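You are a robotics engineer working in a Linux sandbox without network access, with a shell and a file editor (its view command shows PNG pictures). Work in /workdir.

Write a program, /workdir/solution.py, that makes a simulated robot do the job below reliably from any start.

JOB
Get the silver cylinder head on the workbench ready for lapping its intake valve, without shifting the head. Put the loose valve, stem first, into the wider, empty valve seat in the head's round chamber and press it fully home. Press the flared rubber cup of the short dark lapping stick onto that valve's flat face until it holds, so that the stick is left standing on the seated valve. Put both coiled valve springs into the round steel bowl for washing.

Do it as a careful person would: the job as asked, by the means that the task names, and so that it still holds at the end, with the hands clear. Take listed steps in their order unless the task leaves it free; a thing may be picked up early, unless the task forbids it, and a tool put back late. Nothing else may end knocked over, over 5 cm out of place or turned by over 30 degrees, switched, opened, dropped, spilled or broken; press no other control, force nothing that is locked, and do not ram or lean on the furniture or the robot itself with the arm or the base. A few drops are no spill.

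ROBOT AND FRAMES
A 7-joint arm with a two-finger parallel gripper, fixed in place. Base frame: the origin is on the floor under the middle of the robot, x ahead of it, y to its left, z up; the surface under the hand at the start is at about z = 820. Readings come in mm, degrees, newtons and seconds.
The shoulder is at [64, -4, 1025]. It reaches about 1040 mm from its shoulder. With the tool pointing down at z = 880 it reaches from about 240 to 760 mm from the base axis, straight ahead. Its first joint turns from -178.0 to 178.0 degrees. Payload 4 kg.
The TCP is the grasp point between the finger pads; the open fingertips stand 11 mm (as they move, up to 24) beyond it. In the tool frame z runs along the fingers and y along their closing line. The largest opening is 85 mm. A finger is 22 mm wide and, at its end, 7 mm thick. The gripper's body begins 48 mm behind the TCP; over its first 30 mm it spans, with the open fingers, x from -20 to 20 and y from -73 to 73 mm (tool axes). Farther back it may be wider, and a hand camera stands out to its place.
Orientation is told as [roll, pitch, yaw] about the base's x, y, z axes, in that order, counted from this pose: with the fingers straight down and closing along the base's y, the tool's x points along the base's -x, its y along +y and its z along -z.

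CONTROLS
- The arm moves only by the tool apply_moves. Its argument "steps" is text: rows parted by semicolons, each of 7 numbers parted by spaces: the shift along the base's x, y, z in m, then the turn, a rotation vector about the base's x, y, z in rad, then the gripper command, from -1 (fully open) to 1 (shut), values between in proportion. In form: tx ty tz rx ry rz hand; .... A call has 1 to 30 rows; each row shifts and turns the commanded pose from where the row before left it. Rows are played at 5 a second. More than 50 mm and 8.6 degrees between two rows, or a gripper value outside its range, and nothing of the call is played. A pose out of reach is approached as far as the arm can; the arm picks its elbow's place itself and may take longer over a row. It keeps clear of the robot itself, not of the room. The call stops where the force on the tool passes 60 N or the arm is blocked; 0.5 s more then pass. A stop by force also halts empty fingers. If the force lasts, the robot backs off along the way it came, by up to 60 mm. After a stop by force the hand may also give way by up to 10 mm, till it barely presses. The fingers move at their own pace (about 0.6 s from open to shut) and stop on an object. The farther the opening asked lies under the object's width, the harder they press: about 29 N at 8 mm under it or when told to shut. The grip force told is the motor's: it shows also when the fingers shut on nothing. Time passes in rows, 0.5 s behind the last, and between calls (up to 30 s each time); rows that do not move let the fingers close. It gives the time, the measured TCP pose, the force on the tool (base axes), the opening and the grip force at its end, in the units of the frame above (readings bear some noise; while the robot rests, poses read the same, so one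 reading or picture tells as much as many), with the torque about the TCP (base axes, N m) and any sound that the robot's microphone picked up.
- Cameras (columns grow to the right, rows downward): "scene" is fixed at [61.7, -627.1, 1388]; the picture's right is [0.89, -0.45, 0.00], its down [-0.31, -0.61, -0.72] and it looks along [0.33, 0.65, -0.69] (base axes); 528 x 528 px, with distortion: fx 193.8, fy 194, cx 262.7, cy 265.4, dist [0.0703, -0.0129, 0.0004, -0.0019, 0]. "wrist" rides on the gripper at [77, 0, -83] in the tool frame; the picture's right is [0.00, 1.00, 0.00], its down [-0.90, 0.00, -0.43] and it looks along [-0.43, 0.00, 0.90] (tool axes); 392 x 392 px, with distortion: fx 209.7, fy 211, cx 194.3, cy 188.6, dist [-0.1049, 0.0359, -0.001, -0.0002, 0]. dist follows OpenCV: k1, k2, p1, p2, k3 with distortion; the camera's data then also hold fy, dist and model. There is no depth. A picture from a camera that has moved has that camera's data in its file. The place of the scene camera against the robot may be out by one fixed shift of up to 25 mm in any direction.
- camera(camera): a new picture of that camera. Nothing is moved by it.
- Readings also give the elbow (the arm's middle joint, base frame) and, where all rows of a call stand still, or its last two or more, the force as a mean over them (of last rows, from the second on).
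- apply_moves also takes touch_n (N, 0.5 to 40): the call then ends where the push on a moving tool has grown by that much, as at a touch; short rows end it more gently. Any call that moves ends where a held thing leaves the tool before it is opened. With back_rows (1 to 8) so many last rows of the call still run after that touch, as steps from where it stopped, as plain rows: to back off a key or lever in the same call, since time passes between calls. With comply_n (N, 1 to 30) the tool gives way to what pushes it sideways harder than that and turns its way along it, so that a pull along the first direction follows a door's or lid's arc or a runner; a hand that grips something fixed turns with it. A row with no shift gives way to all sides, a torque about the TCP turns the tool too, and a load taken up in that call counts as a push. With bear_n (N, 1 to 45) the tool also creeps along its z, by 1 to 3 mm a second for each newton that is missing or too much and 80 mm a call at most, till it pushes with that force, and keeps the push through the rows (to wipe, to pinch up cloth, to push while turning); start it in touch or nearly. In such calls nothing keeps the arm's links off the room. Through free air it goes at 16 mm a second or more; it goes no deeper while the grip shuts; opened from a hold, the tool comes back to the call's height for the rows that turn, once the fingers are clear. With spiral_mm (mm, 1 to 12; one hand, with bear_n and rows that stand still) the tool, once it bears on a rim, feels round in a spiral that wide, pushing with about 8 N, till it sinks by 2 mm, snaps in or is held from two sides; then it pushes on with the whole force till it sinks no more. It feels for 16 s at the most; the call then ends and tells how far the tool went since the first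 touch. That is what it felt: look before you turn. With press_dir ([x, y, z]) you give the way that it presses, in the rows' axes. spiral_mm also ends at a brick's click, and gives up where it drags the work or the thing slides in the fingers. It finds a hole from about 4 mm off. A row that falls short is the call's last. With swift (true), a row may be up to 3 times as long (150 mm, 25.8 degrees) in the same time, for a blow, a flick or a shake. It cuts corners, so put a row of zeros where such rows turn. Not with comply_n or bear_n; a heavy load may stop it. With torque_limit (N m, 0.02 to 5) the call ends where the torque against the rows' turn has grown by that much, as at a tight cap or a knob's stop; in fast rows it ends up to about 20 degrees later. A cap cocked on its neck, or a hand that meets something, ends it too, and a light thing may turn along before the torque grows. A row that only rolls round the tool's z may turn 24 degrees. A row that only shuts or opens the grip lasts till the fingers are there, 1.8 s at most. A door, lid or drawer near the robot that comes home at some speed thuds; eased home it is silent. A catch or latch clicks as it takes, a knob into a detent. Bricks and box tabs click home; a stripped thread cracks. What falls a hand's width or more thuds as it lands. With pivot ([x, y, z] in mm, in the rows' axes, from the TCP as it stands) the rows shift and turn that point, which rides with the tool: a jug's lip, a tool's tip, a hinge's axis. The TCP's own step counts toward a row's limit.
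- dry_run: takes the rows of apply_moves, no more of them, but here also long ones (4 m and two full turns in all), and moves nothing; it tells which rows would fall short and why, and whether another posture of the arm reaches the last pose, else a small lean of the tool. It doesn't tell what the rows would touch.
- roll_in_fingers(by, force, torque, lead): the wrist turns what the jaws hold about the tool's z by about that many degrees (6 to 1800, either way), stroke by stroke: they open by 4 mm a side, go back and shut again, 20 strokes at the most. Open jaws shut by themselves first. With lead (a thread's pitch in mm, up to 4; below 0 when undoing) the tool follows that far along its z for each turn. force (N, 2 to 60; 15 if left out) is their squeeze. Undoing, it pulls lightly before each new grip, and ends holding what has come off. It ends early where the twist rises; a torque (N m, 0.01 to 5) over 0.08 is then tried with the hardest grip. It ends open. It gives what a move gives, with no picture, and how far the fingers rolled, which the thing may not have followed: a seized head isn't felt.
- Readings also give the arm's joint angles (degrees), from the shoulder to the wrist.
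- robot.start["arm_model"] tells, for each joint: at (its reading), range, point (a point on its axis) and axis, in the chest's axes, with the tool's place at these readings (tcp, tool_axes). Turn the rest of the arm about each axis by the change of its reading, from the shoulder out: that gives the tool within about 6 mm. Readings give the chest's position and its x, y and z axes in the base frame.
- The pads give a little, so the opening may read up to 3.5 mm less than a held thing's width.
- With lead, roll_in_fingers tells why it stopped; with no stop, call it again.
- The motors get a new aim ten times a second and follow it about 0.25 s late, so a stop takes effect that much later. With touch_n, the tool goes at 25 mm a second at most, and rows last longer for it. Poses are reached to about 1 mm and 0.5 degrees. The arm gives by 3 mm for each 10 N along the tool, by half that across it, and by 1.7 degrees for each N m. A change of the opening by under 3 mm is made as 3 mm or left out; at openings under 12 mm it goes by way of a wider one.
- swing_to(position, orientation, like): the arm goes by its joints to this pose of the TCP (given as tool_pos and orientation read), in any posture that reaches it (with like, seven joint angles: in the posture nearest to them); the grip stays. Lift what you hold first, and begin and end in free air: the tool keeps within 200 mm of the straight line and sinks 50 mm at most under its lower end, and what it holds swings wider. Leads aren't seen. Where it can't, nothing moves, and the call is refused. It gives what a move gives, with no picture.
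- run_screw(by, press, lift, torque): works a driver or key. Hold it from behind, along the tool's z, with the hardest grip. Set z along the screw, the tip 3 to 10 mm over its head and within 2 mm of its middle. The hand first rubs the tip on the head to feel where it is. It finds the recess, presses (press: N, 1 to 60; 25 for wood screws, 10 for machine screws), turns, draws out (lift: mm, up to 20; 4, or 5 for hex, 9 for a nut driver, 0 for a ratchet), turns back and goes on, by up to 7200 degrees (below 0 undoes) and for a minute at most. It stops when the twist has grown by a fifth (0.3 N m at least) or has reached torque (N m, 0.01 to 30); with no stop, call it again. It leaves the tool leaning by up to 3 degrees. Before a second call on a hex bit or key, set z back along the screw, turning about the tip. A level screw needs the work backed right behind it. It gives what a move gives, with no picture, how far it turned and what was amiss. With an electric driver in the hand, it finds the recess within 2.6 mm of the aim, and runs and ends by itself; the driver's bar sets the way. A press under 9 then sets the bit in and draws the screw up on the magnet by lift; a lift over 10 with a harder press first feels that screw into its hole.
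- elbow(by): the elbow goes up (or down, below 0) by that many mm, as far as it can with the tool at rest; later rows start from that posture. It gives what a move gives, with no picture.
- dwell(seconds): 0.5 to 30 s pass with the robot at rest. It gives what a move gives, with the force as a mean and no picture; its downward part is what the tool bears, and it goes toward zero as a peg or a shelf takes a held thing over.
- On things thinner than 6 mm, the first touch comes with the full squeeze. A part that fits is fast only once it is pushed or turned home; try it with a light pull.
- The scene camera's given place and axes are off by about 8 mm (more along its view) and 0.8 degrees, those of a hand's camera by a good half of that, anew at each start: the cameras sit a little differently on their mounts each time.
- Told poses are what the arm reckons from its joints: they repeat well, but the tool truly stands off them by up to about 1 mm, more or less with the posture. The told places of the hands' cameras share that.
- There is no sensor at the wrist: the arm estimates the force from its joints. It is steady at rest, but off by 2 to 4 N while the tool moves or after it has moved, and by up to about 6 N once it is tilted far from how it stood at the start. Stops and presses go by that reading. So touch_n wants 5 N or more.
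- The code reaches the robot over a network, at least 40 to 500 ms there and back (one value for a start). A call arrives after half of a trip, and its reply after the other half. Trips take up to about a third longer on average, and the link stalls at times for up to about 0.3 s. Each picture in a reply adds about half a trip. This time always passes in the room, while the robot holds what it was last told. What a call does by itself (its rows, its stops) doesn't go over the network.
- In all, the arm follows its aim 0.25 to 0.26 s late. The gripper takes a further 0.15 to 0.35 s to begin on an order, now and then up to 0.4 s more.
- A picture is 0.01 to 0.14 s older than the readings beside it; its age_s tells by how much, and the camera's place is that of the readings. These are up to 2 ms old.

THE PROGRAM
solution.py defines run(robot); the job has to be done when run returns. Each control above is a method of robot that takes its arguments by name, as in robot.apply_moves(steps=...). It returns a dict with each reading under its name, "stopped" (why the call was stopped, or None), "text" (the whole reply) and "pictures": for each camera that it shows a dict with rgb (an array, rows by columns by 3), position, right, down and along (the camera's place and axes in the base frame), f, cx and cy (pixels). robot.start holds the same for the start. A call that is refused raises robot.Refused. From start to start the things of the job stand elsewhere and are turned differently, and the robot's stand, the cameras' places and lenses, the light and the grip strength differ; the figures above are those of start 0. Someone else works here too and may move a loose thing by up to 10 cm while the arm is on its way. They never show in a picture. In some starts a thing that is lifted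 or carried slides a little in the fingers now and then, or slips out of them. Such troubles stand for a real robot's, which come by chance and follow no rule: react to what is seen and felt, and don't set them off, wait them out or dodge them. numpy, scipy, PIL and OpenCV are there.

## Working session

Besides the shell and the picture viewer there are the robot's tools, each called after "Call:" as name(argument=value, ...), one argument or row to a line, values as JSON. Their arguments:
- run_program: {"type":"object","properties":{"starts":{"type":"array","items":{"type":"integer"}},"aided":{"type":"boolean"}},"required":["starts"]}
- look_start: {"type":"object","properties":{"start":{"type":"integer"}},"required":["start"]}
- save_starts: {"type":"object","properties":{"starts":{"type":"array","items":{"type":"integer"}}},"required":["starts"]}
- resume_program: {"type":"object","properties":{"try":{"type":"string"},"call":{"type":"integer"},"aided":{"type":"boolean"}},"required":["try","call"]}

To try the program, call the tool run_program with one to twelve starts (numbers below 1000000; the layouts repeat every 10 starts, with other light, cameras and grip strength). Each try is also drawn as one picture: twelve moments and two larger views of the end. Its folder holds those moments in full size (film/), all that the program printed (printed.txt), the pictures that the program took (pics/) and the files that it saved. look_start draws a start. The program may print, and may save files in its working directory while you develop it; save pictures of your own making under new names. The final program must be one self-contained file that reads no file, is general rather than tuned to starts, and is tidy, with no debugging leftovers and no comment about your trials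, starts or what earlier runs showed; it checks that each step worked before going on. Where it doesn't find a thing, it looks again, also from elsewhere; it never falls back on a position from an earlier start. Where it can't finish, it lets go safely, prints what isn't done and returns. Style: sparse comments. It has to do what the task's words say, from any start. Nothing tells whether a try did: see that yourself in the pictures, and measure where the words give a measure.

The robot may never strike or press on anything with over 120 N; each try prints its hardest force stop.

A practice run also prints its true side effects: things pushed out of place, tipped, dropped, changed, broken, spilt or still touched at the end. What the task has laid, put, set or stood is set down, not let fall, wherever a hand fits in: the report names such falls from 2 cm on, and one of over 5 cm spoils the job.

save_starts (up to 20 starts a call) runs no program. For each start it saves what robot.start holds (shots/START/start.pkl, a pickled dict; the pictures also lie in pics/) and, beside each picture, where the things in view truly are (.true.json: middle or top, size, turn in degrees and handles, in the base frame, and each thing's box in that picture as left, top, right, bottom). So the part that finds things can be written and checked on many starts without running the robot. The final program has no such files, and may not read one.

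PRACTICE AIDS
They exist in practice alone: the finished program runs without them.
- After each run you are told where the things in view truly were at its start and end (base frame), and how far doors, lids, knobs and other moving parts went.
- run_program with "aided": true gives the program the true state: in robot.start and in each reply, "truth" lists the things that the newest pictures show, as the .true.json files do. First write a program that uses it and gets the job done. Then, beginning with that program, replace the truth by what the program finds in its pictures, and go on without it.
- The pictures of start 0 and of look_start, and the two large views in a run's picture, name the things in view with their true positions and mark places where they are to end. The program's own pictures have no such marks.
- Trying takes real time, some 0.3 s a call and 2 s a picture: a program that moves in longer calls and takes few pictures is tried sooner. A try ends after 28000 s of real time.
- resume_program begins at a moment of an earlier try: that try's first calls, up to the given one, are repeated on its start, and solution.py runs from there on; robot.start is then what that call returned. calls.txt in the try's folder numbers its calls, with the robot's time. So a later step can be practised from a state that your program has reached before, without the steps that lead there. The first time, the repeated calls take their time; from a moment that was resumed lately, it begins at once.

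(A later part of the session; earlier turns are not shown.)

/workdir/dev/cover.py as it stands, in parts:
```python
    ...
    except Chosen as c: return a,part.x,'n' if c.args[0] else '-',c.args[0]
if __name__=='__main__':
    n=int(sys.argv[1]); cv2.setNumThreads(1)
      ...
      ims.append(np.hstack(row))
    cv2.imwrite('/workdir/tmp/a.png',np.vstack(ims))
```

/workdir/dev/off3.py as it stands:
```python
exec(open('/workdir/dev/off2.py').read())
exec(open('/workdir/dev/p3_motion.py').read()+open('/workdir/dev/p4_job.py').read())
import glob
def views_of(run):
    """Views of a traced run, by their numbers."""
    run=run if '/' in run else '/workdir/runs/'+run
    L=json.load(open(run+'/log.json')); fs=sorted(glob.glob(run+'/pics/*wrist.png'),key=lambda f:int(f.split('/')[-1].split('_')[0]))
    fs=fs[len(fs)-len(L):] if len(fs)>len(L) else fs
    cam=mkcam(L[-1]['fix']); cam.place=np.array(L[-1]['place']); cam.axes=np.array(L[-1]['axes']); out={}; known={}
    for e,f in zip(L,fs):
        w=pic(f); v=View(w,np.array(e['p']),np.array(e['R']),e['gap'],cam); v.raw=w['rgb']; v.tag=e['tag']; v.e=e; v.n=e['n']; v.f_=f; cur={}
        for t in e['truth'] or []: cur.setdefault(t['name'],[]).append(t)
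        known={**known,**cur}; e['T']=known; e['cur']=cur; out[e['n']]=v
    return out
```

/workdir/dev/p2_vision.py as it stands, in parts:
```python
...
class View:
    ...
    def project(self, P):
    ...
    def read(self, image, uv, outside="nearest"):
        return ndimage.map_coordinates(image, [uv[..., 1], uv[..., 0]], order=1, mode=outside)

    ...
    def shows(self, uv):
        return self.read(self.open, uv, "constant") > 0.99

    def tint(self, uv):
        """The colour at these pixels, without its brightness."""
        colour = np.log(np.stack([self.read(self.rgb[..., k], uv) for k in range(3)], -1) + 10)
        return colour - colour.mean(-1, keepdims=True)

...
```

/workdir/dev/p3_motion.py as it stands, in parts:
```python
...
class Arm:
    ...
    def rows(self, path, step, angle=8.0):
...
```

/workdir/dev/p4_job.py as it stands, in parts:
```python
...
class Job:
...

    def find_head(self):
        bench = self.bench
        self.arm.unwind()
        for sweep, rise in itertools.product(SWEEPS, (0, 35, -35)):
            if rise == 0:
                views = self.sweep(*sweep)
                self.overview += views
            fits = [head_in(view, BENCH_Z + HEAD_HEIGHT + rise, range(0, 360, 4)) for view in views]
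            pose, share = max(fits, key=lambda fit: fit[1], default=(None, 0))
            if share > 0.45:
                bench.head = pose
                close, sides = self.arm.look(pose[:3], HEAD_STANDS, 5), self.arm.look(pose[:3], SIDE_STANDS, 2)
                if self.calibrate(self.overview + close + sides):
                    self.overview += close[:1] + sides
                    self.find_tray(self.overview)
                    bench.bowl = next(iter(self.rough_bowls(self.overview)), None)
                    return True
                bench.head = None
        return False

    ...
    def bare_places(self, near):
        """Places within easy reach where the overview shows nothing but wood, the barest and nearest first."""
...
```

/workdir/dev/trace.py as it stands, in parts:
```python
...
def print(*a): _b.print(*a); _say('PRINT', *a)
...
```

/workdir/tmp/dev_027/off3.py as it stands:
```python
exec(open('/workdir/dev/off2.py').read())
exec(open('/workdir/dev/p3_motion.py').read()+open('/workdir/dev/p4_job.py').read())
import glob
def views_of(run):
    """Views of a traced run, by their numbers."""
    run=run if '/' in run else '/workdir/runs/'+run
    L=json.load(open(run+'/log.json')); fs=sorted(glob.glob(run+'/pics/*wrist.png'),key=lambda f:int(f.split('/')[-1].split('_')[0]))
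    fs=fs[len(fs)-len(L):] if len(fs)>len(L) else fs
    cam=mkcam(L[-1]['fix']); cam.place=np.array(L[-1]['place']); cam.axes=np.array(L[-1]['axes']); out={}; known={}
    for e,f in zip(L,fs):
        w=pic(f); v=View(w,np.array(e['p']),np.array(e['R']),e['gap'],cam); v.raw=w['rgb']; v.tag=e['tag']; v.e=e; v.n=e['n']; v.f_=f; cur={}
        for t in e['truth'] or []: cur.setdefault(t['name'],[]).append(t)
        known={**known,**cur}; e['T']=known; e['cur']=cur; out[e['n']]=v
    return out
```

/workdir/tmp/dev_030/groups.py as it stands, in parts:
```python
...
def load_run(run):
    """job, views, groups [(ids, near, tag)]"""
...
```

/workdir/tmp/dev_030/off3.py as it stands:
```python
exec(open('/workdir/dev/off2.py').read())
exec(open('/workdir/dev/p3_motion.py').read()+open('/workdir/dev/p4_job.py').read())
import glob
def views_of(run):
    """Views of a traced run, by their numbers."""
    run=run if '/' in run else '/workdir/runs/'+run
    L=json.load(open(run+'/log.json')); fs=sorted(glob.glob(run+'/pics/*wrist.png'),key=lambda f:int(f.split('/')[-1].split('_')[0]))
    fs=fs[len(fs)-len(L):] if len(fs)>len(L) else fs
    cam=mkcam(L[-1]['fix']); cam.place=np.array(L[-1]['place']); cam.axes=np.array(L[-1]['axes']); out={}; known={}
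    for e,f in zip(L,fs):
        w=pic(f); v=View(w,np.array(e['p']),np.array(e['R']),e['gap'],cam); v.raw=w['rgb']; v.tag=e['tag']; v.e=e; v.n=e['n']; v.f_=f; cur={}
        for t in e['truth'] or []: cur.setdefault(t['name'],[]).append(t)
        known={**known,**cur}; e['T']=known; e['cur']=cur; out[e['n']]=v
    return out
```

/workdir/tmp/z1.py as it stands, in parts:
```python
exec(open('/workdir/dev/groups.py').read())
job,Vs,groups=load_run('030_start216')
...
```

Call:
run_program(
  starts=[211,212,213,216,219,173,220,221,222,224],
  aided=true,
)

```text
start 211: the program ran to its end; ended at 905 s after 394 calls; force stops 0; side effects: valve spring was dropped, not set down; valve spring was let fall 8 cm into its place; picture: runs/031_start211/film.png
truly, at the start (base frame, mm): intake valve middle [688.0, 190.0, 827.0], turned 150.0 degrees; valve spring middle [714.0, -92.0, 840.0], turned 135.0 degrees; steel wash bowl middle [393.0, 21.0, 850.0], turned 74.0 degrees; valve spring middle [681.0, -76.0, 840.0], turned 175.0 degrees; exhaust valve middle [524.0, 287.0, 867.0], turned -135.0 degrees; cylinder head middle [544.0, 282.0, 865.0], turned -135.0 degrees; oil can middle [163.0, 304.0, 913.0], turned -65.0 degrees; wire brush middle [341.0, 424.0, 828.0], turned 115.0 degrees; tube cap middle [521.0, 437.0, 830.0], turned 160.0 degrees; valve paste tube middle [495.0, 452.0, 829.0], turned 160.0 degrees
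truly, at the end (base frame, mm): valve spring middle [373.0, 22.0, 842.0], turned 148.0 degrees; steel wash bowl middle [393.0, 21.0, 850.0], turned 74.0 degrees; valve spring middle [413.0, 21.0, 842.0], turned -172.0 degrees; spring retainer middle [629.0, -7.0, 826.0], turned 135.0 degrees; lapping stick middle [542.0, 269.0, 935.0], turned 106.0 degrees; oil can middle [163.0, 304.0, 913.0], turned -65.0 degrees; steel valve tray middle [679.0, -42.0, 842.0], turned 141.0 degrees; spring retainer middle [672.0, -7.0, 826.0], turned 135.0 degrees; cylinder head middle [544.0, 282.0, 865.0], turned -135.0 degrees
seat_valve: the valve slipped out of the fingers
stand_stick: the stick slipped out of the fingers
stand_stick: the stick slipped out of the fingers
stand_stick: the stick slipped out of the fingers
wash_springs: the spring slipped out of the fingers
All done.
cpu 175 pics 72 elbow 1169.9 roll 161.3

start 212: the program ran to its end; ended at 799 s after 362 calls; force stops 0; side effects: none; picture: runs/031_start212/film.png
truly, at the start (base frame, mm): intake valve middle [688.0, 190.0, 827.0], turned 150.0 degrees; valve spring middle [714.0, -92.0, 840.0], turned 135.0 degrees; steel wash bowl middle [395.0, 109.0, 850.0], turned -70.0 degrees; valve spring middle [681.0, -76.0, 840.0], turned 175.0 degrees; spring retainer middle [629.0, -7.0, 826.0], turned 135.0 degrees; steel valve tray middle [679.0, -42.0, 842.0], turned 141.0 degrees; torch middle [735.0, -283.0, 842.0], turned 150.0 degrees; spring retainer middle [672.0, -7.0, 826.0], turned 135.0 degrees
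truly, at the end (base frame, mm): intake valve middle [542.0, 269.0, 867.0], turned 12.0 degrees; valve spring middle [413.0, 119.0, 842.0], turned 177.0 degrees; steel wash bowl middle [395.0, 109.0, 850.0], turned -69.0 degrees; valve spring middle [376.0, 98.0, 842.0], turned 170.0 degrees; lapping stick middle [542.0, 268.0, 935.0], turned 105.0 degrees; exhaust valve middle [524.0, 287.0, 867.0], turned -135.0 degrees; cylinder head middle [544.0, 282.0, 865.0], turned -135.0 degrees; oil can middle [163.0, 304.0, 913.0], turned -65.0 degrees; spring retainer middle [629.0, -7.0, 826.0], turned 135.0 degrees; spring retainer middle [672.0, -7.0, 826.0], turned 135.0 degrees; steel valve tray middle [679.0, -42.0, 842.0], turned 141.0 degrees; wire brush middle [341.0, 424.0, 828.0], turned 115.0 degrees
seat_valve: the valve slipped out of the fingers
stand_stick: the stick slipped out of the fingers
wash_springs: the spring slipped out of the fingers
All done.
cpu 183 pics 73 elbow 1168.1 roll 160.5

start 213: the program ran to its end; ended at 701 s after 352 calls; force stops 4, the hardest at 79 N; side effects: bench lapping stick tipped; picture: runs/031_start213/film.png
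truly, at the start (base frame, mm): intake valve middle [724.0, 225.0, 827.0], turned 150.0 degrees; valve spring middle [750.0, -57.0, 840.0], turned 135.0 degrees; steel wash bowl middle [441.0, 149.0, 850.0], turned -130.0 degrees; valve spring middle [716.0, -40.0, 840.0], turned 175.0 degrees; spring retainer middle [665.0, 28.0, 826.0], turned 135.0 degrees; steel valve tray middle [714.0, -7.0, 842.0], turned 141.0 degrees; spring retainer middle [707.0, 28.0, 826.0], turned 135.0 degrees; torch middle [771.0, -248.0, 842.0], turned 150.0 degrees
truly, at the end (base frame, mm): intake valve middle [577.0, 304.0, 867.0], turned 70.0 degrees; valve spring middle [459.0, 161.0, 842.0], turned 162.0 degrees; steel wash bowl middle [441.0, 149.0, 850.0], turned -130.0 degrees; valve spring middle [423.0, 139.0, 842.0], turned -166.0 degrees; exhaust valve middle [559.0, 322.0, 867.0], turned -135.0 degrees; cylinder head middle [579.0, 317.0, 865.0], turned -135.0 degrees; spring retainer middle [665.0, 28.0, 826.0], turned 135.0 degrees; oil can middle [202.0, 355.0, 913.0], turned -66.0 degrees; spring retainer middle [707.0, 28.0, 826.0], turned 135.0 degrees; lapping stick middle [287.0, 371.0, 828.0], turned -62.0 degrees; steel valve tray middle [714.0, -7.0, 842.0], turned 141.0 degrees; wire brush middle [377.0, 460.0, 828.0], turned 115.0 degrees
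seat_valve: the valve slipped out of the fingers
stand_stick: the stick slipped out of the fingers
stand_stick: the arm did not get where it was sent
stand_stick: the arm did not get where it was sent
stand_stick: the arm did not get where it was sent
stand_stick: the arm did not get where it was sent
wash_springs: the spring slipped out of the fingers
Not done: standing the stick on the valve
cpu 161 pics 63 elbow 1166.0 roll 173.4

start 216: the program ran to its end; ended at 967 s after 485 calls; force stops 0; side effects: bench lapping stick tipped; valve spring was dropped, not set down; valve spring was let fall 7 cm into its place; picture: runs/031_start216/film.png
truly, at the start (base frame, mm): intake valve middle [571.0, -353.0, 827.0], turned 105.0 degrees; valve spring middle [390.0, -570.0, 840.0], turned 90.0 degrees; steel wash bowl middle [332.0, -169.0, 850.0], turned -172.0 degrees; valve spring middle [378.0, -535.0, 840.0], turned 130.0 degrees; spring retainer middle [390.0, -450.0, 826.0], turned 90.0 degrees; steel valve tray middle [400.0, -510.0, 842.0], turned 96.0 degrees; spring retainer middle [420.0, -480.0, 826.0], turned 90.0 degrees
truly, at the end (base frame, mm): intake valve middle [523.0, -194.0, 868.0], turned -149.0 degrees; valve spring middle [365.0, -317.0, 838.0], turned 116.0 degrees; steel wash bowl middle [332.0, -169.0, 850.0], turned -172.0 degrees; valve spring middle [378.0, -535.0, 840.0], turned 130.0 degrees; lapping stick middle [553.0, -168.0, 914.0], turned -75.0 degrees; exhaust valve middle [523.0, -167.0, 867.0], turned 180.0 degrees; cylinder head middle [534.0, -185.0, 865.0], turned -180.0 degrees; tube cap middle [628.0, -59.0, 830.0], turned 115.0 degrees; valve paste tube middle [620.0, -30.0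, 829.0], turned 115.0 degrees; wire brush middle [492.0, 59.0, 828.0], turned 70.0 degrees; oil can middle [280.0, 100.0, 913.0], turned -110.0 degrees
truly, parts that move: left workbench drawer slides from 0 (shut) to 320 (open) mm: 0 at the start, 0 to 0 on the way, 0 at the end
seat_valve: the valve slipped out of the fingers
stand_stick: the stick slipped out of the fingers
stand_stick: the stick lies on the head where it cannot be gripped
stand_stick: the stick lies on the head where it cannot be gripped
stand_stick: the stick lies on the head where it cannot be gripped
stand_stick: the stick lies on the head where it cannot be gripped
wash_springs: the spring slipped out of the fingers
wash_springs: the spring lies on the head where it cannot be gripped
wash_springs: the spring lies on the head where it cannot be gripped
wash_springs: the spring lies on the head where it cannot be gripped
wash_springs: the spring lies on the head where it cannot be gripped
wash_springs: the spring lies on the head where it cannot be gripped
Not done: standing the stick on the valve, putting both springs into the bowl
cpu 263 pics 122 elbow 1207.0 roll 166.1

start 219: the program ran to its end; ended at 459 s after 206 calls; force stops 0; side effects: none; picture: runs/031_start219/film.png
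truly, at the start (base frame, mm): intake valve middle [688.0, 190.0, 827.0], turned 150.0 degrees; valve spring middle [714.0, -92.0, 840.0], turned 135.0 degrees; steel wash bowl middle [298.0, 114.0, 850.0], turned -72.0 degrees; valve spring middle [681.0, -76.0, 840.0], turned 175.0 degrees
truly, at the end (base frame, mm): intake valve middle [577.0, 198.0, 854.0], turned 50.0 degrees; intake valve guide top [542.0, 268.0, 834.0], turned -135.0 degrees; valve spring middle [316.0, 125.0, 842.0], turned 170.0 degrees; steel wash bowl middle [298.0, 114.0, 850.0], turned -72.0 degrees; valve spring middle [276.0, 114.0, 842.0], turned 141.0 degrees; oil can middle [163.0, 304.0, 913.0], turned -65.0 degrees; cylinder head middle [544.0, 282.0, 865.0], turned -135.0 degrees; spring retainer middle [629.0, -7.0, 826.0], turned 135.0 degrees; wire brush middle [341.0, 424.0, 828.0], turned 115.0 degrees
seat_valve: the valve slipped out of the fingers
seat_valve: no clear way there
seat_valve: no clear way there
seat_valve: no clear way there
seat_valve: no clear way there
wash_springs: the spring slipped out of the fingers
Not done: seating the valve, standing the stick on the valve
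cpu 131 pics 49 elbow 1172.0 roll 164.4

start 173: the program ran to its end; ended at 1312 s after 629 calls; force stops 1, the hardest at 112 N; side effects: oil can was pushed out of place; picture: runs/031_start173/film.png
truly, at the start (base frame, mm): intake valve middle [724.0, 225.0, 827.0], turned 150.0 degrees; valve spring middle [750.0, -57.0, 840.0], turned 135.0 degrees; steel wash bowl middle [441.0, 149.0, 850.0], turned -130.0 degrees; valve spring middle [716.0, -40.0, 840.0], turned 175.0 degrees; oil can middle [198.0, 340.0, 913.0], turned -65.0 degrees; funnel middle [64.0, 502.0, 882.0], turned 135.0 degrees; wire brush middle [377.0, 460.0, 828.0], turned 115.0 degrees; exhaust valve middle [559.0, 322.0, 867.0], turned -135.0 degrees
truly, at the end (base frame, mm): valve spring middle [750.0, -57.0, 840.0], turned 135.0 degrees; steel wash bowl middle [441.0, 149.0, 850.0], turned -130.0 degrees; valve spring middle [716.0, -40.0, 840.0], turned 175.0 degrees; steel valve tray middle [714.0, -7.0, 842.0], turned 141.0 degrees; spring retainer middle [707.0, 28.0, 826.0], turned 135.0 degrees; spring retainer middle [665.0, 28.0, 826.0], turned 135.0 degrees; torch middle [771.0, -248.0, 842.0], turned 150.0 degrees; cotton rag middle [989.0, -39.0, 821.0], its own corners [[1140.0, -37.0, 822.0], [987.0, 115.0, 822.0], [834.0, -40.0, 821.0], [992.0, -193.0, 822.0]], 98% lying open; lapping stick middle [577.0, 304.0, 935.0], turned 170.0 degrees; cylinder head middle [579.0, 317.0, 865.0], turned -135.0 degrees
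seat_valve: the valve slipped out of the fingers
seat_valve: the arm did not get where it was sent
stand_stick: the stick slipped out of the fingers
GAVE UP (picture limit)
cpu 278 pics 151 elbow 1142.9 roll 174.6

start 220: the program ran to its end; ended at 721 s after 296 calls; force stops 0; side effects: none; picture: runs/031_start220/film.png
truly, at the start (base frame, mm): intake valve middle [571.0, -403.0, 827.0], turned 105.0 degrees; valve spring middle [390.0, -620.0, 840.0], turned 90.0 degrees; steel wash bowl middle [309.0, -171.0, 850.0], turned -26.0 degrees; valve spring middle [378.0, -585.0, 840.0], turned 130.0 degrees; exhaust valve middle [523.0, -217.0, 867.0], turned -180.0 degrees; cylinder head middle [534.0, -235.0, 865.0], turned -180.0 degrees; wire brush middle [492.0, 9.0, 828.0], turned 70.0 degrees; oil can middle [280.0, 50.0, 913.0], turned -110.0 degrees; tube cap middle [628.0, -109.0, 830.0], turned 115.0 degrees; valve paste tube middle [620.0, -80.0, 829.0], turned 115.0 degrees; lapping stick middle [700.0, -380.0, 853.0], turned 90.0 degrees
truly, at the end (base frame, mm): intake valve middle [523.0, -243.0, 868.0], turned 9.0 degrees; valve spring middle [292.0, -160.0, 842.0], turned 125.0 degrees; steel wash bowl middle [309.0, -171.0, 850.0], turned -26.0 degrees; valve spring middle [327.0, -180.0, 842.0], turned 114.0 degrees; oil can middle [280.0, 50.0, 913.0], turned -110.0 degrees; lapping stick middle [523.0, -243.0, 935.0], turned 51.0 degrees; exhaust valve middle [523.0, -217.0, 867.0], turned -180.0 degrees; cylinder head middle [534.0, -235.0, 865.0], turned -180.0 degrees; wire brush middle [492.0, 9.0, 828.0], turned 70.0 degrees; spring retainer middle [390.0, -500.0, 826.0], turned 90.0 degrees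; valve paste tube middle [620.0, -80.0, 829.0], turned 115.0 degrees
seat_valve: the valve slipped out of the fingers
stand_stick: the stick slipped out of the fingers
wash_springs: the spring slipped out of the fingers
All done.
cpu 148 pics 57 elbow 1230.0 roll 149.5

start 221: the program ran to its end; ended at 827 s after 391 calls; force stops 0; side effects: valve spring was dropped, not set down; valve spring was let fall 8 cm into its place; picture: runs/031_start221/film.png
truly, at the start (base frame, mm): intake valve middle [688.0, 190.0, 827.0], turned 150.0 degrees; valve spring middle [714.0, -92.0, 840.0], turned 135.0 degrees; steel wash bowl middle [393.0, 21.0, 850.0], turned 74.0 degrees; valve spring middle [681.0, -76.0, 840.0], turned 175.0 degrees; oil can middle [163.0, 304.0, 913.0], turned -65.0 degrees; wire brush middle [341.0, 424.0, 828.0], turned 115.0 degrees; funnel middle [28.0, 467.0, 882.0], turned 135.0 degrees; exhaust valve middle [524.0, 287.0, 867.0], turned -135.0 degrees; cylinder head middle [544.0, 282.0, 865.0], turned -135.0 degrees; valve paste tube middle [495.0, 452.0, 829.0], turned 160.0 degrees; tube cap middle [521.0, 437.0, 830.0], turned 160.0 degrees
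truly, at the end (base frame, mm): valve spring middle [413.0, 21.0, 842.0], turned 160.0 degrees; steel wash bowl middle [393.0, 21.0, 850.0], turned 74.0 degrees; valve spring middle [373.0, 21.0, 842.0], turned 162.0 degrees; spring retainer middle [629.0, -7.0, 826.0], turned 135.0 degrees; lapping stick middle [542.0, 268.0, 935.0], turned -14.0 degrees; steel valve tray middle [679.0, -42.0, 842.0], turned 141.0 degrees; spring retainer middle [672.0, -7.0, 826.0], turned 135.0 degrees; oil can middle [163.0, 304.0, 913.0], turned -65.0 degrees; cylinder head middle [544.0, 282.0, 865.0], turned -135.0 degrees
seat_valve: the valve slipped out of the fingers
seat_valve: the valve slipped out of the fingers
stand_stick: the stick slipped out of the fingers
wash_springs: the spring slipped out of the fingers
All done.
cpu 184 pics 74 elbow 1182.1 roll 159.8

start 222: the program ran to its end; ended at 860 s after 415 calls; force stops 0; side effects: none; picture: runs/031_start222/film.png
truly, at the start (base frame, mm): intake valve middle [688.0, 190.0, 827.0], turned 150.0 degrees; valve spring middle [714.0, -92.0, 840.0], turned 135.0 degrees; steel wash bowl middle [395.0, 109.0, 850.0], turned -70.0 degrees; valve spring middle [681.0, -76.0, 840.0], turned 175.0 degrees; spring retainer middle [629.0, -7.0, 826.0], turned 135.0 degrees
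truly, at the end (base frame, mm): intake valve middle [542.0, 269.0, 868.0], turned 31.0 degrees; valve spring middle [412.0, 120.0, 842.0], turned 163.0 degrees; steel wash bowl middle [395.0, 109.0, 850.0], turned -70.0 degrees; valve spring middle [377.0, 99.0, 842.0], turned -108.0 degrees; lapping stick middle [542.0, 268.0, 935.0], turned -135.0 degrees; exhaust valve middle [524.0, 287.0, 867.0], turned -135.0 degrees; oil can middle [163.0, 304.0, 913.0], turned -65.0 degrees; cylinder head middle [544.0, 282.0, 865.0], turned -135.0 degrees; spring retainer middle [629.0, -7.0, 826.0], turned 135.0 degrees; spring retainer middle [672.0, -7.0, 826.0], turned 135.0 degrees; steel valve tray middle [679.0, -42.0, 842.0], turned 141.0 degrees; wire brush middle [341.0, 424.0, 828.0], turned 115.0 degrees
seat_valve: the valve slipped out of the fingers
stand_stick: the stick slipped out of the fingers
wash_springs: the spring slipped out of the fingers
All done.
cpu 186 pics 78 elbow 1148.9 roll 166.1

start 224: the program ran to its end; ended at 849 s after 383 calls; force stops 0; side effects: none; picture: runs/031_start224/film.png
truly, at the start (base frame, mm): intake valve middle [571.0, -353.0, 827.0], turned 105.0 degrees; valve spring middle [390.0, -570.0, 840.0], turned 90.0 degrees; steel wash bowl middle [318.0, -165.0, 850.0], turned 111.0 degrees; valve spring middle [378.0, -535.0, 840.0], turned 130.0 degrees; exhaust valve middle [523.0, -168.0, 867.0], turned -180.0 degrees; cylinder head middle [534.0, -185.0, 865.0], turned 180.0 degrees; tube cap middle [628.0, -59.0, 830.0], turned 115.0 degrees; oil can middle [280.0, 100.0, 913.0], turned -110.0 degrees; valve paste tube middle [620.0, -31.0, 829.0], turned 115.0 degrees; wire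 brush middle [492.0, 59.0, 828.0], turned 70.0 degrees; spring retainer middle [390.0, -450.0, 826.0], turned 90.0 degrees; lapping stick middle [700.0, -330.0, 853.0], turned 90.0 degrees; spring retainer middle [420.0, -480.0, 826.0], turned 90.0 degrees
truly, at the end (base frame, mm): intake valve middle [523.0, -194.0, 867.0], turned 75.0 degrees; valve spring middle [303.0, -156.0, 842.0], turned 128.0 degrees; steel wash bowl middle [318.0, -165.0, 850.0], turned 111.0 degrees; valve spring middle [338.0, -176.0, 842.0], turned 106.0 degrees; lapping stick middle [523.0, -193.0, 935.0], turned 88.0 degrees; oil can middle [280.0, 100.0, 913.0], turned -110.0 degrees; exhaust valve middle [523.0, -168.0, 867.0], turned 180.0 degrees; cylinder head middle [534.0, -185.0, 865.0], turned -180.0 degrees; spring retainer middle [390.0, -450.0, 826.0], turned 90.0 degrees; wire brush middle [492.0, 59.0, 828.0], turned 70.0 degrees; spring retainer middle [420.0, -480.0, 826.0], turned 90.0 degrees; steel valve tray middle [400.0, -510.0, 842.0], turned 96.0 degrees; valve paste tube middle [620.0, -31.0, 829.0], turned 115.0 degrees
truly, parts that move: left workbench drawer slides from 0 (shut) to 320 (open) mm: 0 at the start, 0 to 0 on the way, 0 at the end
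seat_valve: the valve slipped out of the fingers
stand_stick: the stick slipped out of the fingers
wash_springs: the spring slipped out of the fingers
All done.
cpu 198 pics 78 elbow 1154.1 roll 175.5
```

```bash
cd /workdir; for s in 213 173; do echo == $s; awk '/FORCED/{f=1} f' runs/031_start$s/trace.txt | grep '!!\|PRINT\|put_aside\|nudge\|  grasp <\|set_down\|HOLD\|FORCED\|line_up \[\|way_out -> \[-\?[1-9]' | cut -c1-210 | head -34; done
```

```text
== 213
 133.3   FORCED DROP valve [657.50, 222.30, 951.50]
 139.8 PRINT seat_valve: the valve slipped out of the fingers
 155.7   grasp <valve/L-8 [710.1 212.2 828.2 -12.4] 0.31 err[1.1 0.2 0.2]>
 179.8    HOLD s 0.70 True roll 0.00
 182.0  line_up [ -0.58 -13.13 -32.  ]
 304.2   grasp <stick/S [799.6 332.5 853.7   0. ] 0.43 err[0.6 0.5 0.7]>
 320.6    HOLD s 10 True roll 0.00
 322.8  line_up [ -0.58 -13.13  -8.5 ]
 322.8   FORCED DROP stick [689.40, 339.80, 993.80]
 329.3 PRINT stand_stick: the stick slipped out of the fingers
 339.6   grasp <stick/L2 [746.7 325.6 828.1 165.3] 0.34 err[1.7 1.6 0.1]>
 359.5    HOLD s 8.30 False roll 0.00
 361.7   put_aside
 372.1    set_down [265.28 367.39 848.59] R(30,-25.1) 27.40
 392.7   grasp <stick/L2 [285.9 371.6 828.1  26.1] 0.30 err[-1.1  0.6  0.1]>
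 404.3    !! [259.80, 363.20, 915.30] [-3.60, -0.60, 5.20] 32.00 [stops so far: 1, the hardest at 79 N, stopped in row 3: the force on the tool passed its limit at 79 N (the readings are from after the stop); t
 404.3 PRINT stand_stick: the arm did not get where it was sent
 423.9   grasp <stick/L2 [286.5 371.2 828.1  27.6] 0.36 err[-0.5  0.2  0.1]>
 435.0    !! [265.50, 377.30, 913.40] [1.10, -2.90, 2.60] 32.40 [mean force: [-8.06, 1.66, 63.75], stops so far: 2, the hardest at 79 N, stopped in row 4: the force on the tool passed its limit at 63 N (the rea
 435.0 PRINT stand_stick: the arm did not get where it was sent
 450.5   grasp <stick/L2 [286.2 371.5 828.1  26.2] 0.33 err[-0.8  0.5  0.1]>
 461.6    !! [264.70, 376.30, 915.10] [-1.30, -1.10, 3.20] 32.00 [stops so far: 3, the hardest at 79 N, stopped in row 3: the force on the tool passed its limit at 66 N (the readings are from after the stop); t
 461.6 PRINT stand_stick: the arm did not get where it was sent
 477.1   grasp <stick/L2 [286.3 371.7 828.1  26.3] 0.33 err[-0.7  0.7  0.1]>
 489.6    !! [262.60, 373.50, 910.80] [-1.20, -3.50, 2.30] 31.50 [stops so far: 4, the hardest at 79 N, stopped in row 2: the force on the tool passed its limit at 70 N (the readings are from after the stop); t
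 489.6 PRINT stand_stick: the arm did not get where it was sent
 528.5   grasp <spring/S [716.6 -40.1 840.7   0. ] 0.47 err[ 0.6 -0.1  0.7]>
 545.1    HOLD s 10 True roll 0.00
 547.3   FORCED DROP spring [715.50, -38.90, 920.80]
 553.0 PRINT wash_springs: the spring slipped out of the fingers
 576.6   grasp <spring/S [716.7 -40.4 840.7   0. ] 0.45 err[ 0.7 -0.4  0.7]>
 594.0   grasp <spring/S [749.7 -56.6 840.7   0. ] 0.43 err[-0.3  0.4  0.7]>
 615.4    HOLD s 10 True roll 0.00
 622.2   set_down [456.83 159.72 863.1 ] R(-157,-11.7) 32.60
== 173
 136.6   FORCED DROP valve [643.30, 233.30, 975.80]
 144.4 PRINT seat_valve: the valve slipped out of the fingers
 167.0   grasp <valve/L-8 [675.2 226.2 827.5 -27.4] 0.27 err[ 0.2  1.2 -0.5]>
 188.5    HOLD s 43 False roll 0.00
 190.8   put_aside
 197.0    set_down [313.51 368.82 845.67] R(-124,-0.0) 19.80
 216.6   grasp <valve/L-8 [307.9 363.8 827.5  55. ] 0.29 err[-0.1  0.8  0.5]>
 253.0   grasp <valve/L-8 [307.9 363.5 827.5  55. ] 0.30 err[-0.1  0.5  0.5]>
 279.1   grasp <valve/L-8 [308.1 363.9 827.5  55.1] 0.21 err[0.1 0.9 0.5]>
 304.7   grasp <valve/L-8 [308.1 363.9 827.5  55.2] 0.14 err[0.1 0.9 0.5]>
 328.3   grasp <valve/L-8 [308.  363.8 827.5  55.1] 0.08 err[-0.   0.8  0.5]>
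 544.8   grasp <valve/L-8 [298.5 350.7 827.5  55.2] 0.02 err[ -9.5 -12.3   0.5]>
 557.7    !! [318.70, 323.00, 867.10] [7.60, 4.60, 3.40] 45.20 [mean force: [15.75, -8.15, 50.94], stops so far: 1, the hardest at 112 N, stopped in row 3: the force on the tool passed its limit at 112 N (the r
 557.7 PRINT seat_valve: the arm did not get where it was sent
 634.4   grasp <valve/L-8 [379.1 378.5 827.5 116.4] 0.67 err[0.1 0.5 0.5]>
 717.2   grasp <valve/L-8 [378.9 378.7 827.5 116.3] 0.66 err[-0.1  0.7  0.5]>
 798.3   grasp <valve/L-8 [379.  378.5 827.5 116. ] 0.59 err[-0.   0.5  0.5]>
 839.6   grasp <valve/L-8 [365.3 365.7 827.5 120.8] 0.08 err[0.3 1.7 0.5]>
 866.0   grasp <valve/L-8 [364.9 366.  827.5 120.9] 0.06 err[-0.1  2.   0.5]>
 946.6   grasp <valve/L-8 [365.3 365.  827.5 120.7] 0.83 err[0.3 1.  0.5]>
1027.2   grasp <valve/L-8 [365.5 365.2 827.5 120.8] 0.78 err[0.5 1.2 0.5]>
1049.3     !! [388.80, 330.30, 851.00] [-0.90, -2.30, -0.50] 5.60 [mean force: [-1.07, -2.17, 9.14], heard: thud, stops so far: 1, the hardest at 112 N, stopped in row 3: the held thing left the tool; the comma
1062.0   grasp <valve/L-8 [ 347.   341.8  827.5 -156.2] 0.14 err[-1.   0.8  0.5]>
1084.8    HOLD s 0.70 True roll 0.00
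1087.1  line_up [ -0.58 -13.13 -32.  ]
1185.5   grasp <stick/S [799.4 332.9 853.1   0. ] 0.41 err[0.4 0.9 0.1]>
1204.0    HOLD s 10 True roll 0.00
1206.3  line_up [ -0.58 -13.13  -8.5 ]
1206.3   FORCED DROP stick [715.40, 336.50, 990.10]
1212.7 PRINT stand_stick: the stick slipped out of the fingers
1225.4   grasp <stick/L2 [727.1 290.4 827.4  99.8] 0.36 err[ 1.1  0.4 -0.6]>
1241.2    HOLD s 8.30 True roll 0.00
1243.5  line_up [ -0.58 -13.13  -8.5 ]
1262.9   !! [559.20, 313.20, 963.20] [-1.50, 0.90, 1.90] 12.00 [heard: snap, stops so far: 1, the hardest at 112 N, stopped in row 11: the force on the tool changed by as much as was asked; the commanded pose n
```

```bash
cd /workdir; for s in 216 219; do echo == $s; awk '/FORCED/{f=1} f' runs/031_start$s/trace.txt | grep '!!\|PRINT\|put_aside\|nudge\|  grasp <\|set_down\|HOLD\|FORCED\|= on_head\|way_out -> \[-\?[1-9]' | cut -c1-170 | awk '!s[substr($0,8,60)]++' | head -30; done
```

```text
== 216
 136.9   FORCED DROP valve [499.80, -238.90, 1010.10]
 148.5 PRINT seat_valve: the valve slipped out of the fingers
 167.0   grasp <valve/L-8 [ 494.  -267.   827.2   78.5] 0.02 err[ 2.  -0.  -0.8]>
 188.7    HOLD s 0.70 True roll 0.00
 294.1   grasp <stick/S [ 701.5 -330.   852.8    0. ] 0.32 err[ 1.5 -0.  -0.2]>
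 313.5    HOLD s 10 True roll 0.00
 315.7   FORCED DROP stick [579.20, -188.80, 1003.90]
 322.8 PRINT stand_stick: the stick slipped out of the fingers
 365.0    = on_head -> [<stick/L10 [ 552.8 -168.9  910.6   13.8] 0.00 err[-0.2 -0.9 -3.4]>]
 365.0   grasp <stick/L10 [ 552.8 -168.9  910.6   13.8] 0.00 err[-0.2 -0.9 -3.4]>
 394.8   nudge <stick/L10 [ 552.8 -168.9  910.6   13.8] 0.00 err[-0.2 -0.9 -3.4]>
 394.8 PRINT stand_stick: the stick lies on the head where it cannot be gripped
 434.0    = on_head -> [<stick/L12 [ 552.4 -168.9  909.9   13.7] 0.00 err[-0.6 -0.9 -4.1]>]
 434.0   grasp <stick/L12 [ 552.4 -168.9  909.9   13.7] 0.00 err[-0.6 -0.9 -4.1]>
 456.8   nudge <stick/L12 [ 552.4 -168.9  909.9   13.7] 0.00 err[-0.6 -0.9 -4.1]>
 495.9    = on_head -> [<stick/L11 [ 552.5 -168.8  910.3   14. ] 0.00 err[-0.5 -0.8 -3.7]>]
 495.9   grasp <stick/L11 [ 552.5 -168.8  910.3   14. ] 0.00 err[-0.5 -0.8 -3.7]>
 515.5   nudge <stick/L11 [ 552.5 -168.8  910.3   14. ] 0.00 err[-0.5 -0.8 -3.7]>
 554.8    = on_head -> [<stick/L11 [ 552.5 -168.7  910.6   14.2] 0.00 err[-0.5 -0.7 -3.4]>]
 554.8   grasp <stick/L11 [ 552.5 -168.7  910.6   14.2] 0.00 err[-0.5 -0.7 -3.4]>
 573.8   nudge <stick/L11 [ 552.5 -168.7  910.6   14.2] 0.00 err[-0.5 -0.7 -3.4]>
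 604.1   grasp <spring/S [ 390.2 -570.3  839.8    0. ] 0.45 err[ 0.2 -0.3 -0.2]>
 623.0   FORCED DROP spring [363.60, -317.70, 932.20]
 630.2 PRINT wash_springs: the spring slipped out of the fingers
 685.3    = on_head -> [<spring/L-6 [ 545.1 -171.5  906.4 -162.1] 0.00 err[180.1 145.5  68.4]>]
 685.3   grasp <spring/L-6 [ 545.1 -171.5  906.4 -162.1] 0.00 err[180.1 145.5  68.4]>
 704.7   nudge <spring/L-6 [ 545.1 -171.5  906.4 -162.1] 0.00 err[180.1 145.5  68.4]>
 704.7 PRINT wash_springs: the spring lies on the head where it cannot be gripped
 752.7    = on_head -> [<spring/L8 [ 542.6 -172.3  905.9   17.6] 0.00 err[177.6 144.7  67.9]>]
 752.7   grasp <spring/L8 [ 542.6 -172.3  905.9   17.6] 0.00 err[177.6 144.7  67.9]>
== 219
 126.9   FORCED DROP valve [621.70, 189.80, 950.90]
 133.5 PRINT seat_valve: the valve slipped out of the fingers
 148.6   grasp <valve/S [577.7 198.9 853.7   0. ] 0.17 err[ 0.7  0.9 -0.3]>
 158.8   nudge <valve/S [577.7 198.9 853.7   0. ] 0.17 err[ 0.7  0.9 -0.3]>
 158.8 PRINT seat_valve: no clear way there
 171.6   grasp <valve/S [577.7 199.1 853.7   0. ] 0.19 err[ 0.7  1.1 -0.3]>
 181.9   nudge <valve/S [577.7 199.1 853.7   0. ] 0.19 err[ 0.7  1.1 -0.3]>
 195.3   grasp <valve/S [577.9 199.1 853.7   0. ] 0.16 err[ 0.9  1.1 -0.3]>
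 205.8   nudge <valve/S [577.9 199.1 853.7   0. ] 0.16 err[ 0.9  1.1 -0.3]>
 218.7   grasp <valve/S [577.8 199.  853.7   0. ] 0.16 err[ 0.8  1.  -0.3]>
 228.4   nudge <valve/S [577.8 199.  853.7   0. ] 0.16 err[ 0.8  1.  -0.3]>
 268.3   grasp <spring/S [680.8 -75.6 839.7   0. ] 0.46 err[-0.2  0.4 -0.3]>
 287.9    HOLD s 10 True roll 0.00
 290.2   FORCED DROP spring [625.90, -47.30, 922.00]
 296.5 PRINT wash_springs: the spring slipped out of the fingers
 334.8   grasp <spring/S [714.5 -92.  839.7   0. ] 0.45 err[ 0.5  0.  -0.3]>
 363.2   set_down [313.87 123.79 861.1 ] R(-153,-11.8) 32.30
 415.5   grasp <spring/S [628.  -48.  839.7   0. ] 0.39 err[ 0.   0.  -0.3]>
 442.1   set_down [274.46 114.1  861.6 ] R(179,-12.3) 32.30
 458.4 PRINT Not done: seating the valve, standing the stick on the valve
 458.4 PRINT cpu 131 pics 49 elbow 1172.00 roll 164.40
```

```bash
cd /workdir; cat > tmp/z6.py <<'E'
exec(open('/workdir/dev/groups.py').read())
def overview(run):
    job,Vs,g=load_run(run); ids=[i for i,v in Vs.items() if v.tag.startswith('find_head')]
    n=len(ids); job.overview=[Vs[i] for i in ids[:n-7]+[ids[n-7]]+ids[-2:]]; return job,Vs
if __name__=='__main__':
  job,Vs=overview('031_start213'); rows=[[],[]]
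  xs,ys=np.meshgrid(np.arange(100,900,4.),np.arange(600,-400,-4.)); P=np.stack([xs,ys,0*xs+820],-1)
  px=[(v,v.project(P)) for v in job.overview]; seen=np.array([v.shows(uv) for v,uv in px]); tint=np.array([v.tint(uv) for v,uv in px])
  med=np.median(tint[seen],0); print(med)
  wood=seen&(np.linalg.norm(tint-med,axis=-1)<0.1)
  for (v,uv),s,w in zip(px,seen,wood):
    im=np.stack([v.read(v.rgb[...,k],uv) for k in(2,1,0)],-1)*s[...,None]; rows[0].append(im); rows[1].append(np.repeat((s*80+w*170)[...,None],3,2))
  cv2.imwrite('/workdir/tmp/a.png',np.vstack([np.hstack(r) for r in rows]).astype(np.uint8))
  print(job.bare_places(np.array([746,325,828.])).round())
E
python3 tmp/z6.py
```

```text
[ 0.16  0.01 -0.17]
[[679. 173. 811.]
 [602. 151. 811.]
 [358. 323. 811.]
 [590. 188. 811.]
 [310. 361. 811.]
 [331. 294. 811.]
 [665. 216. 811.]
 [284. 377. 811.]]
```

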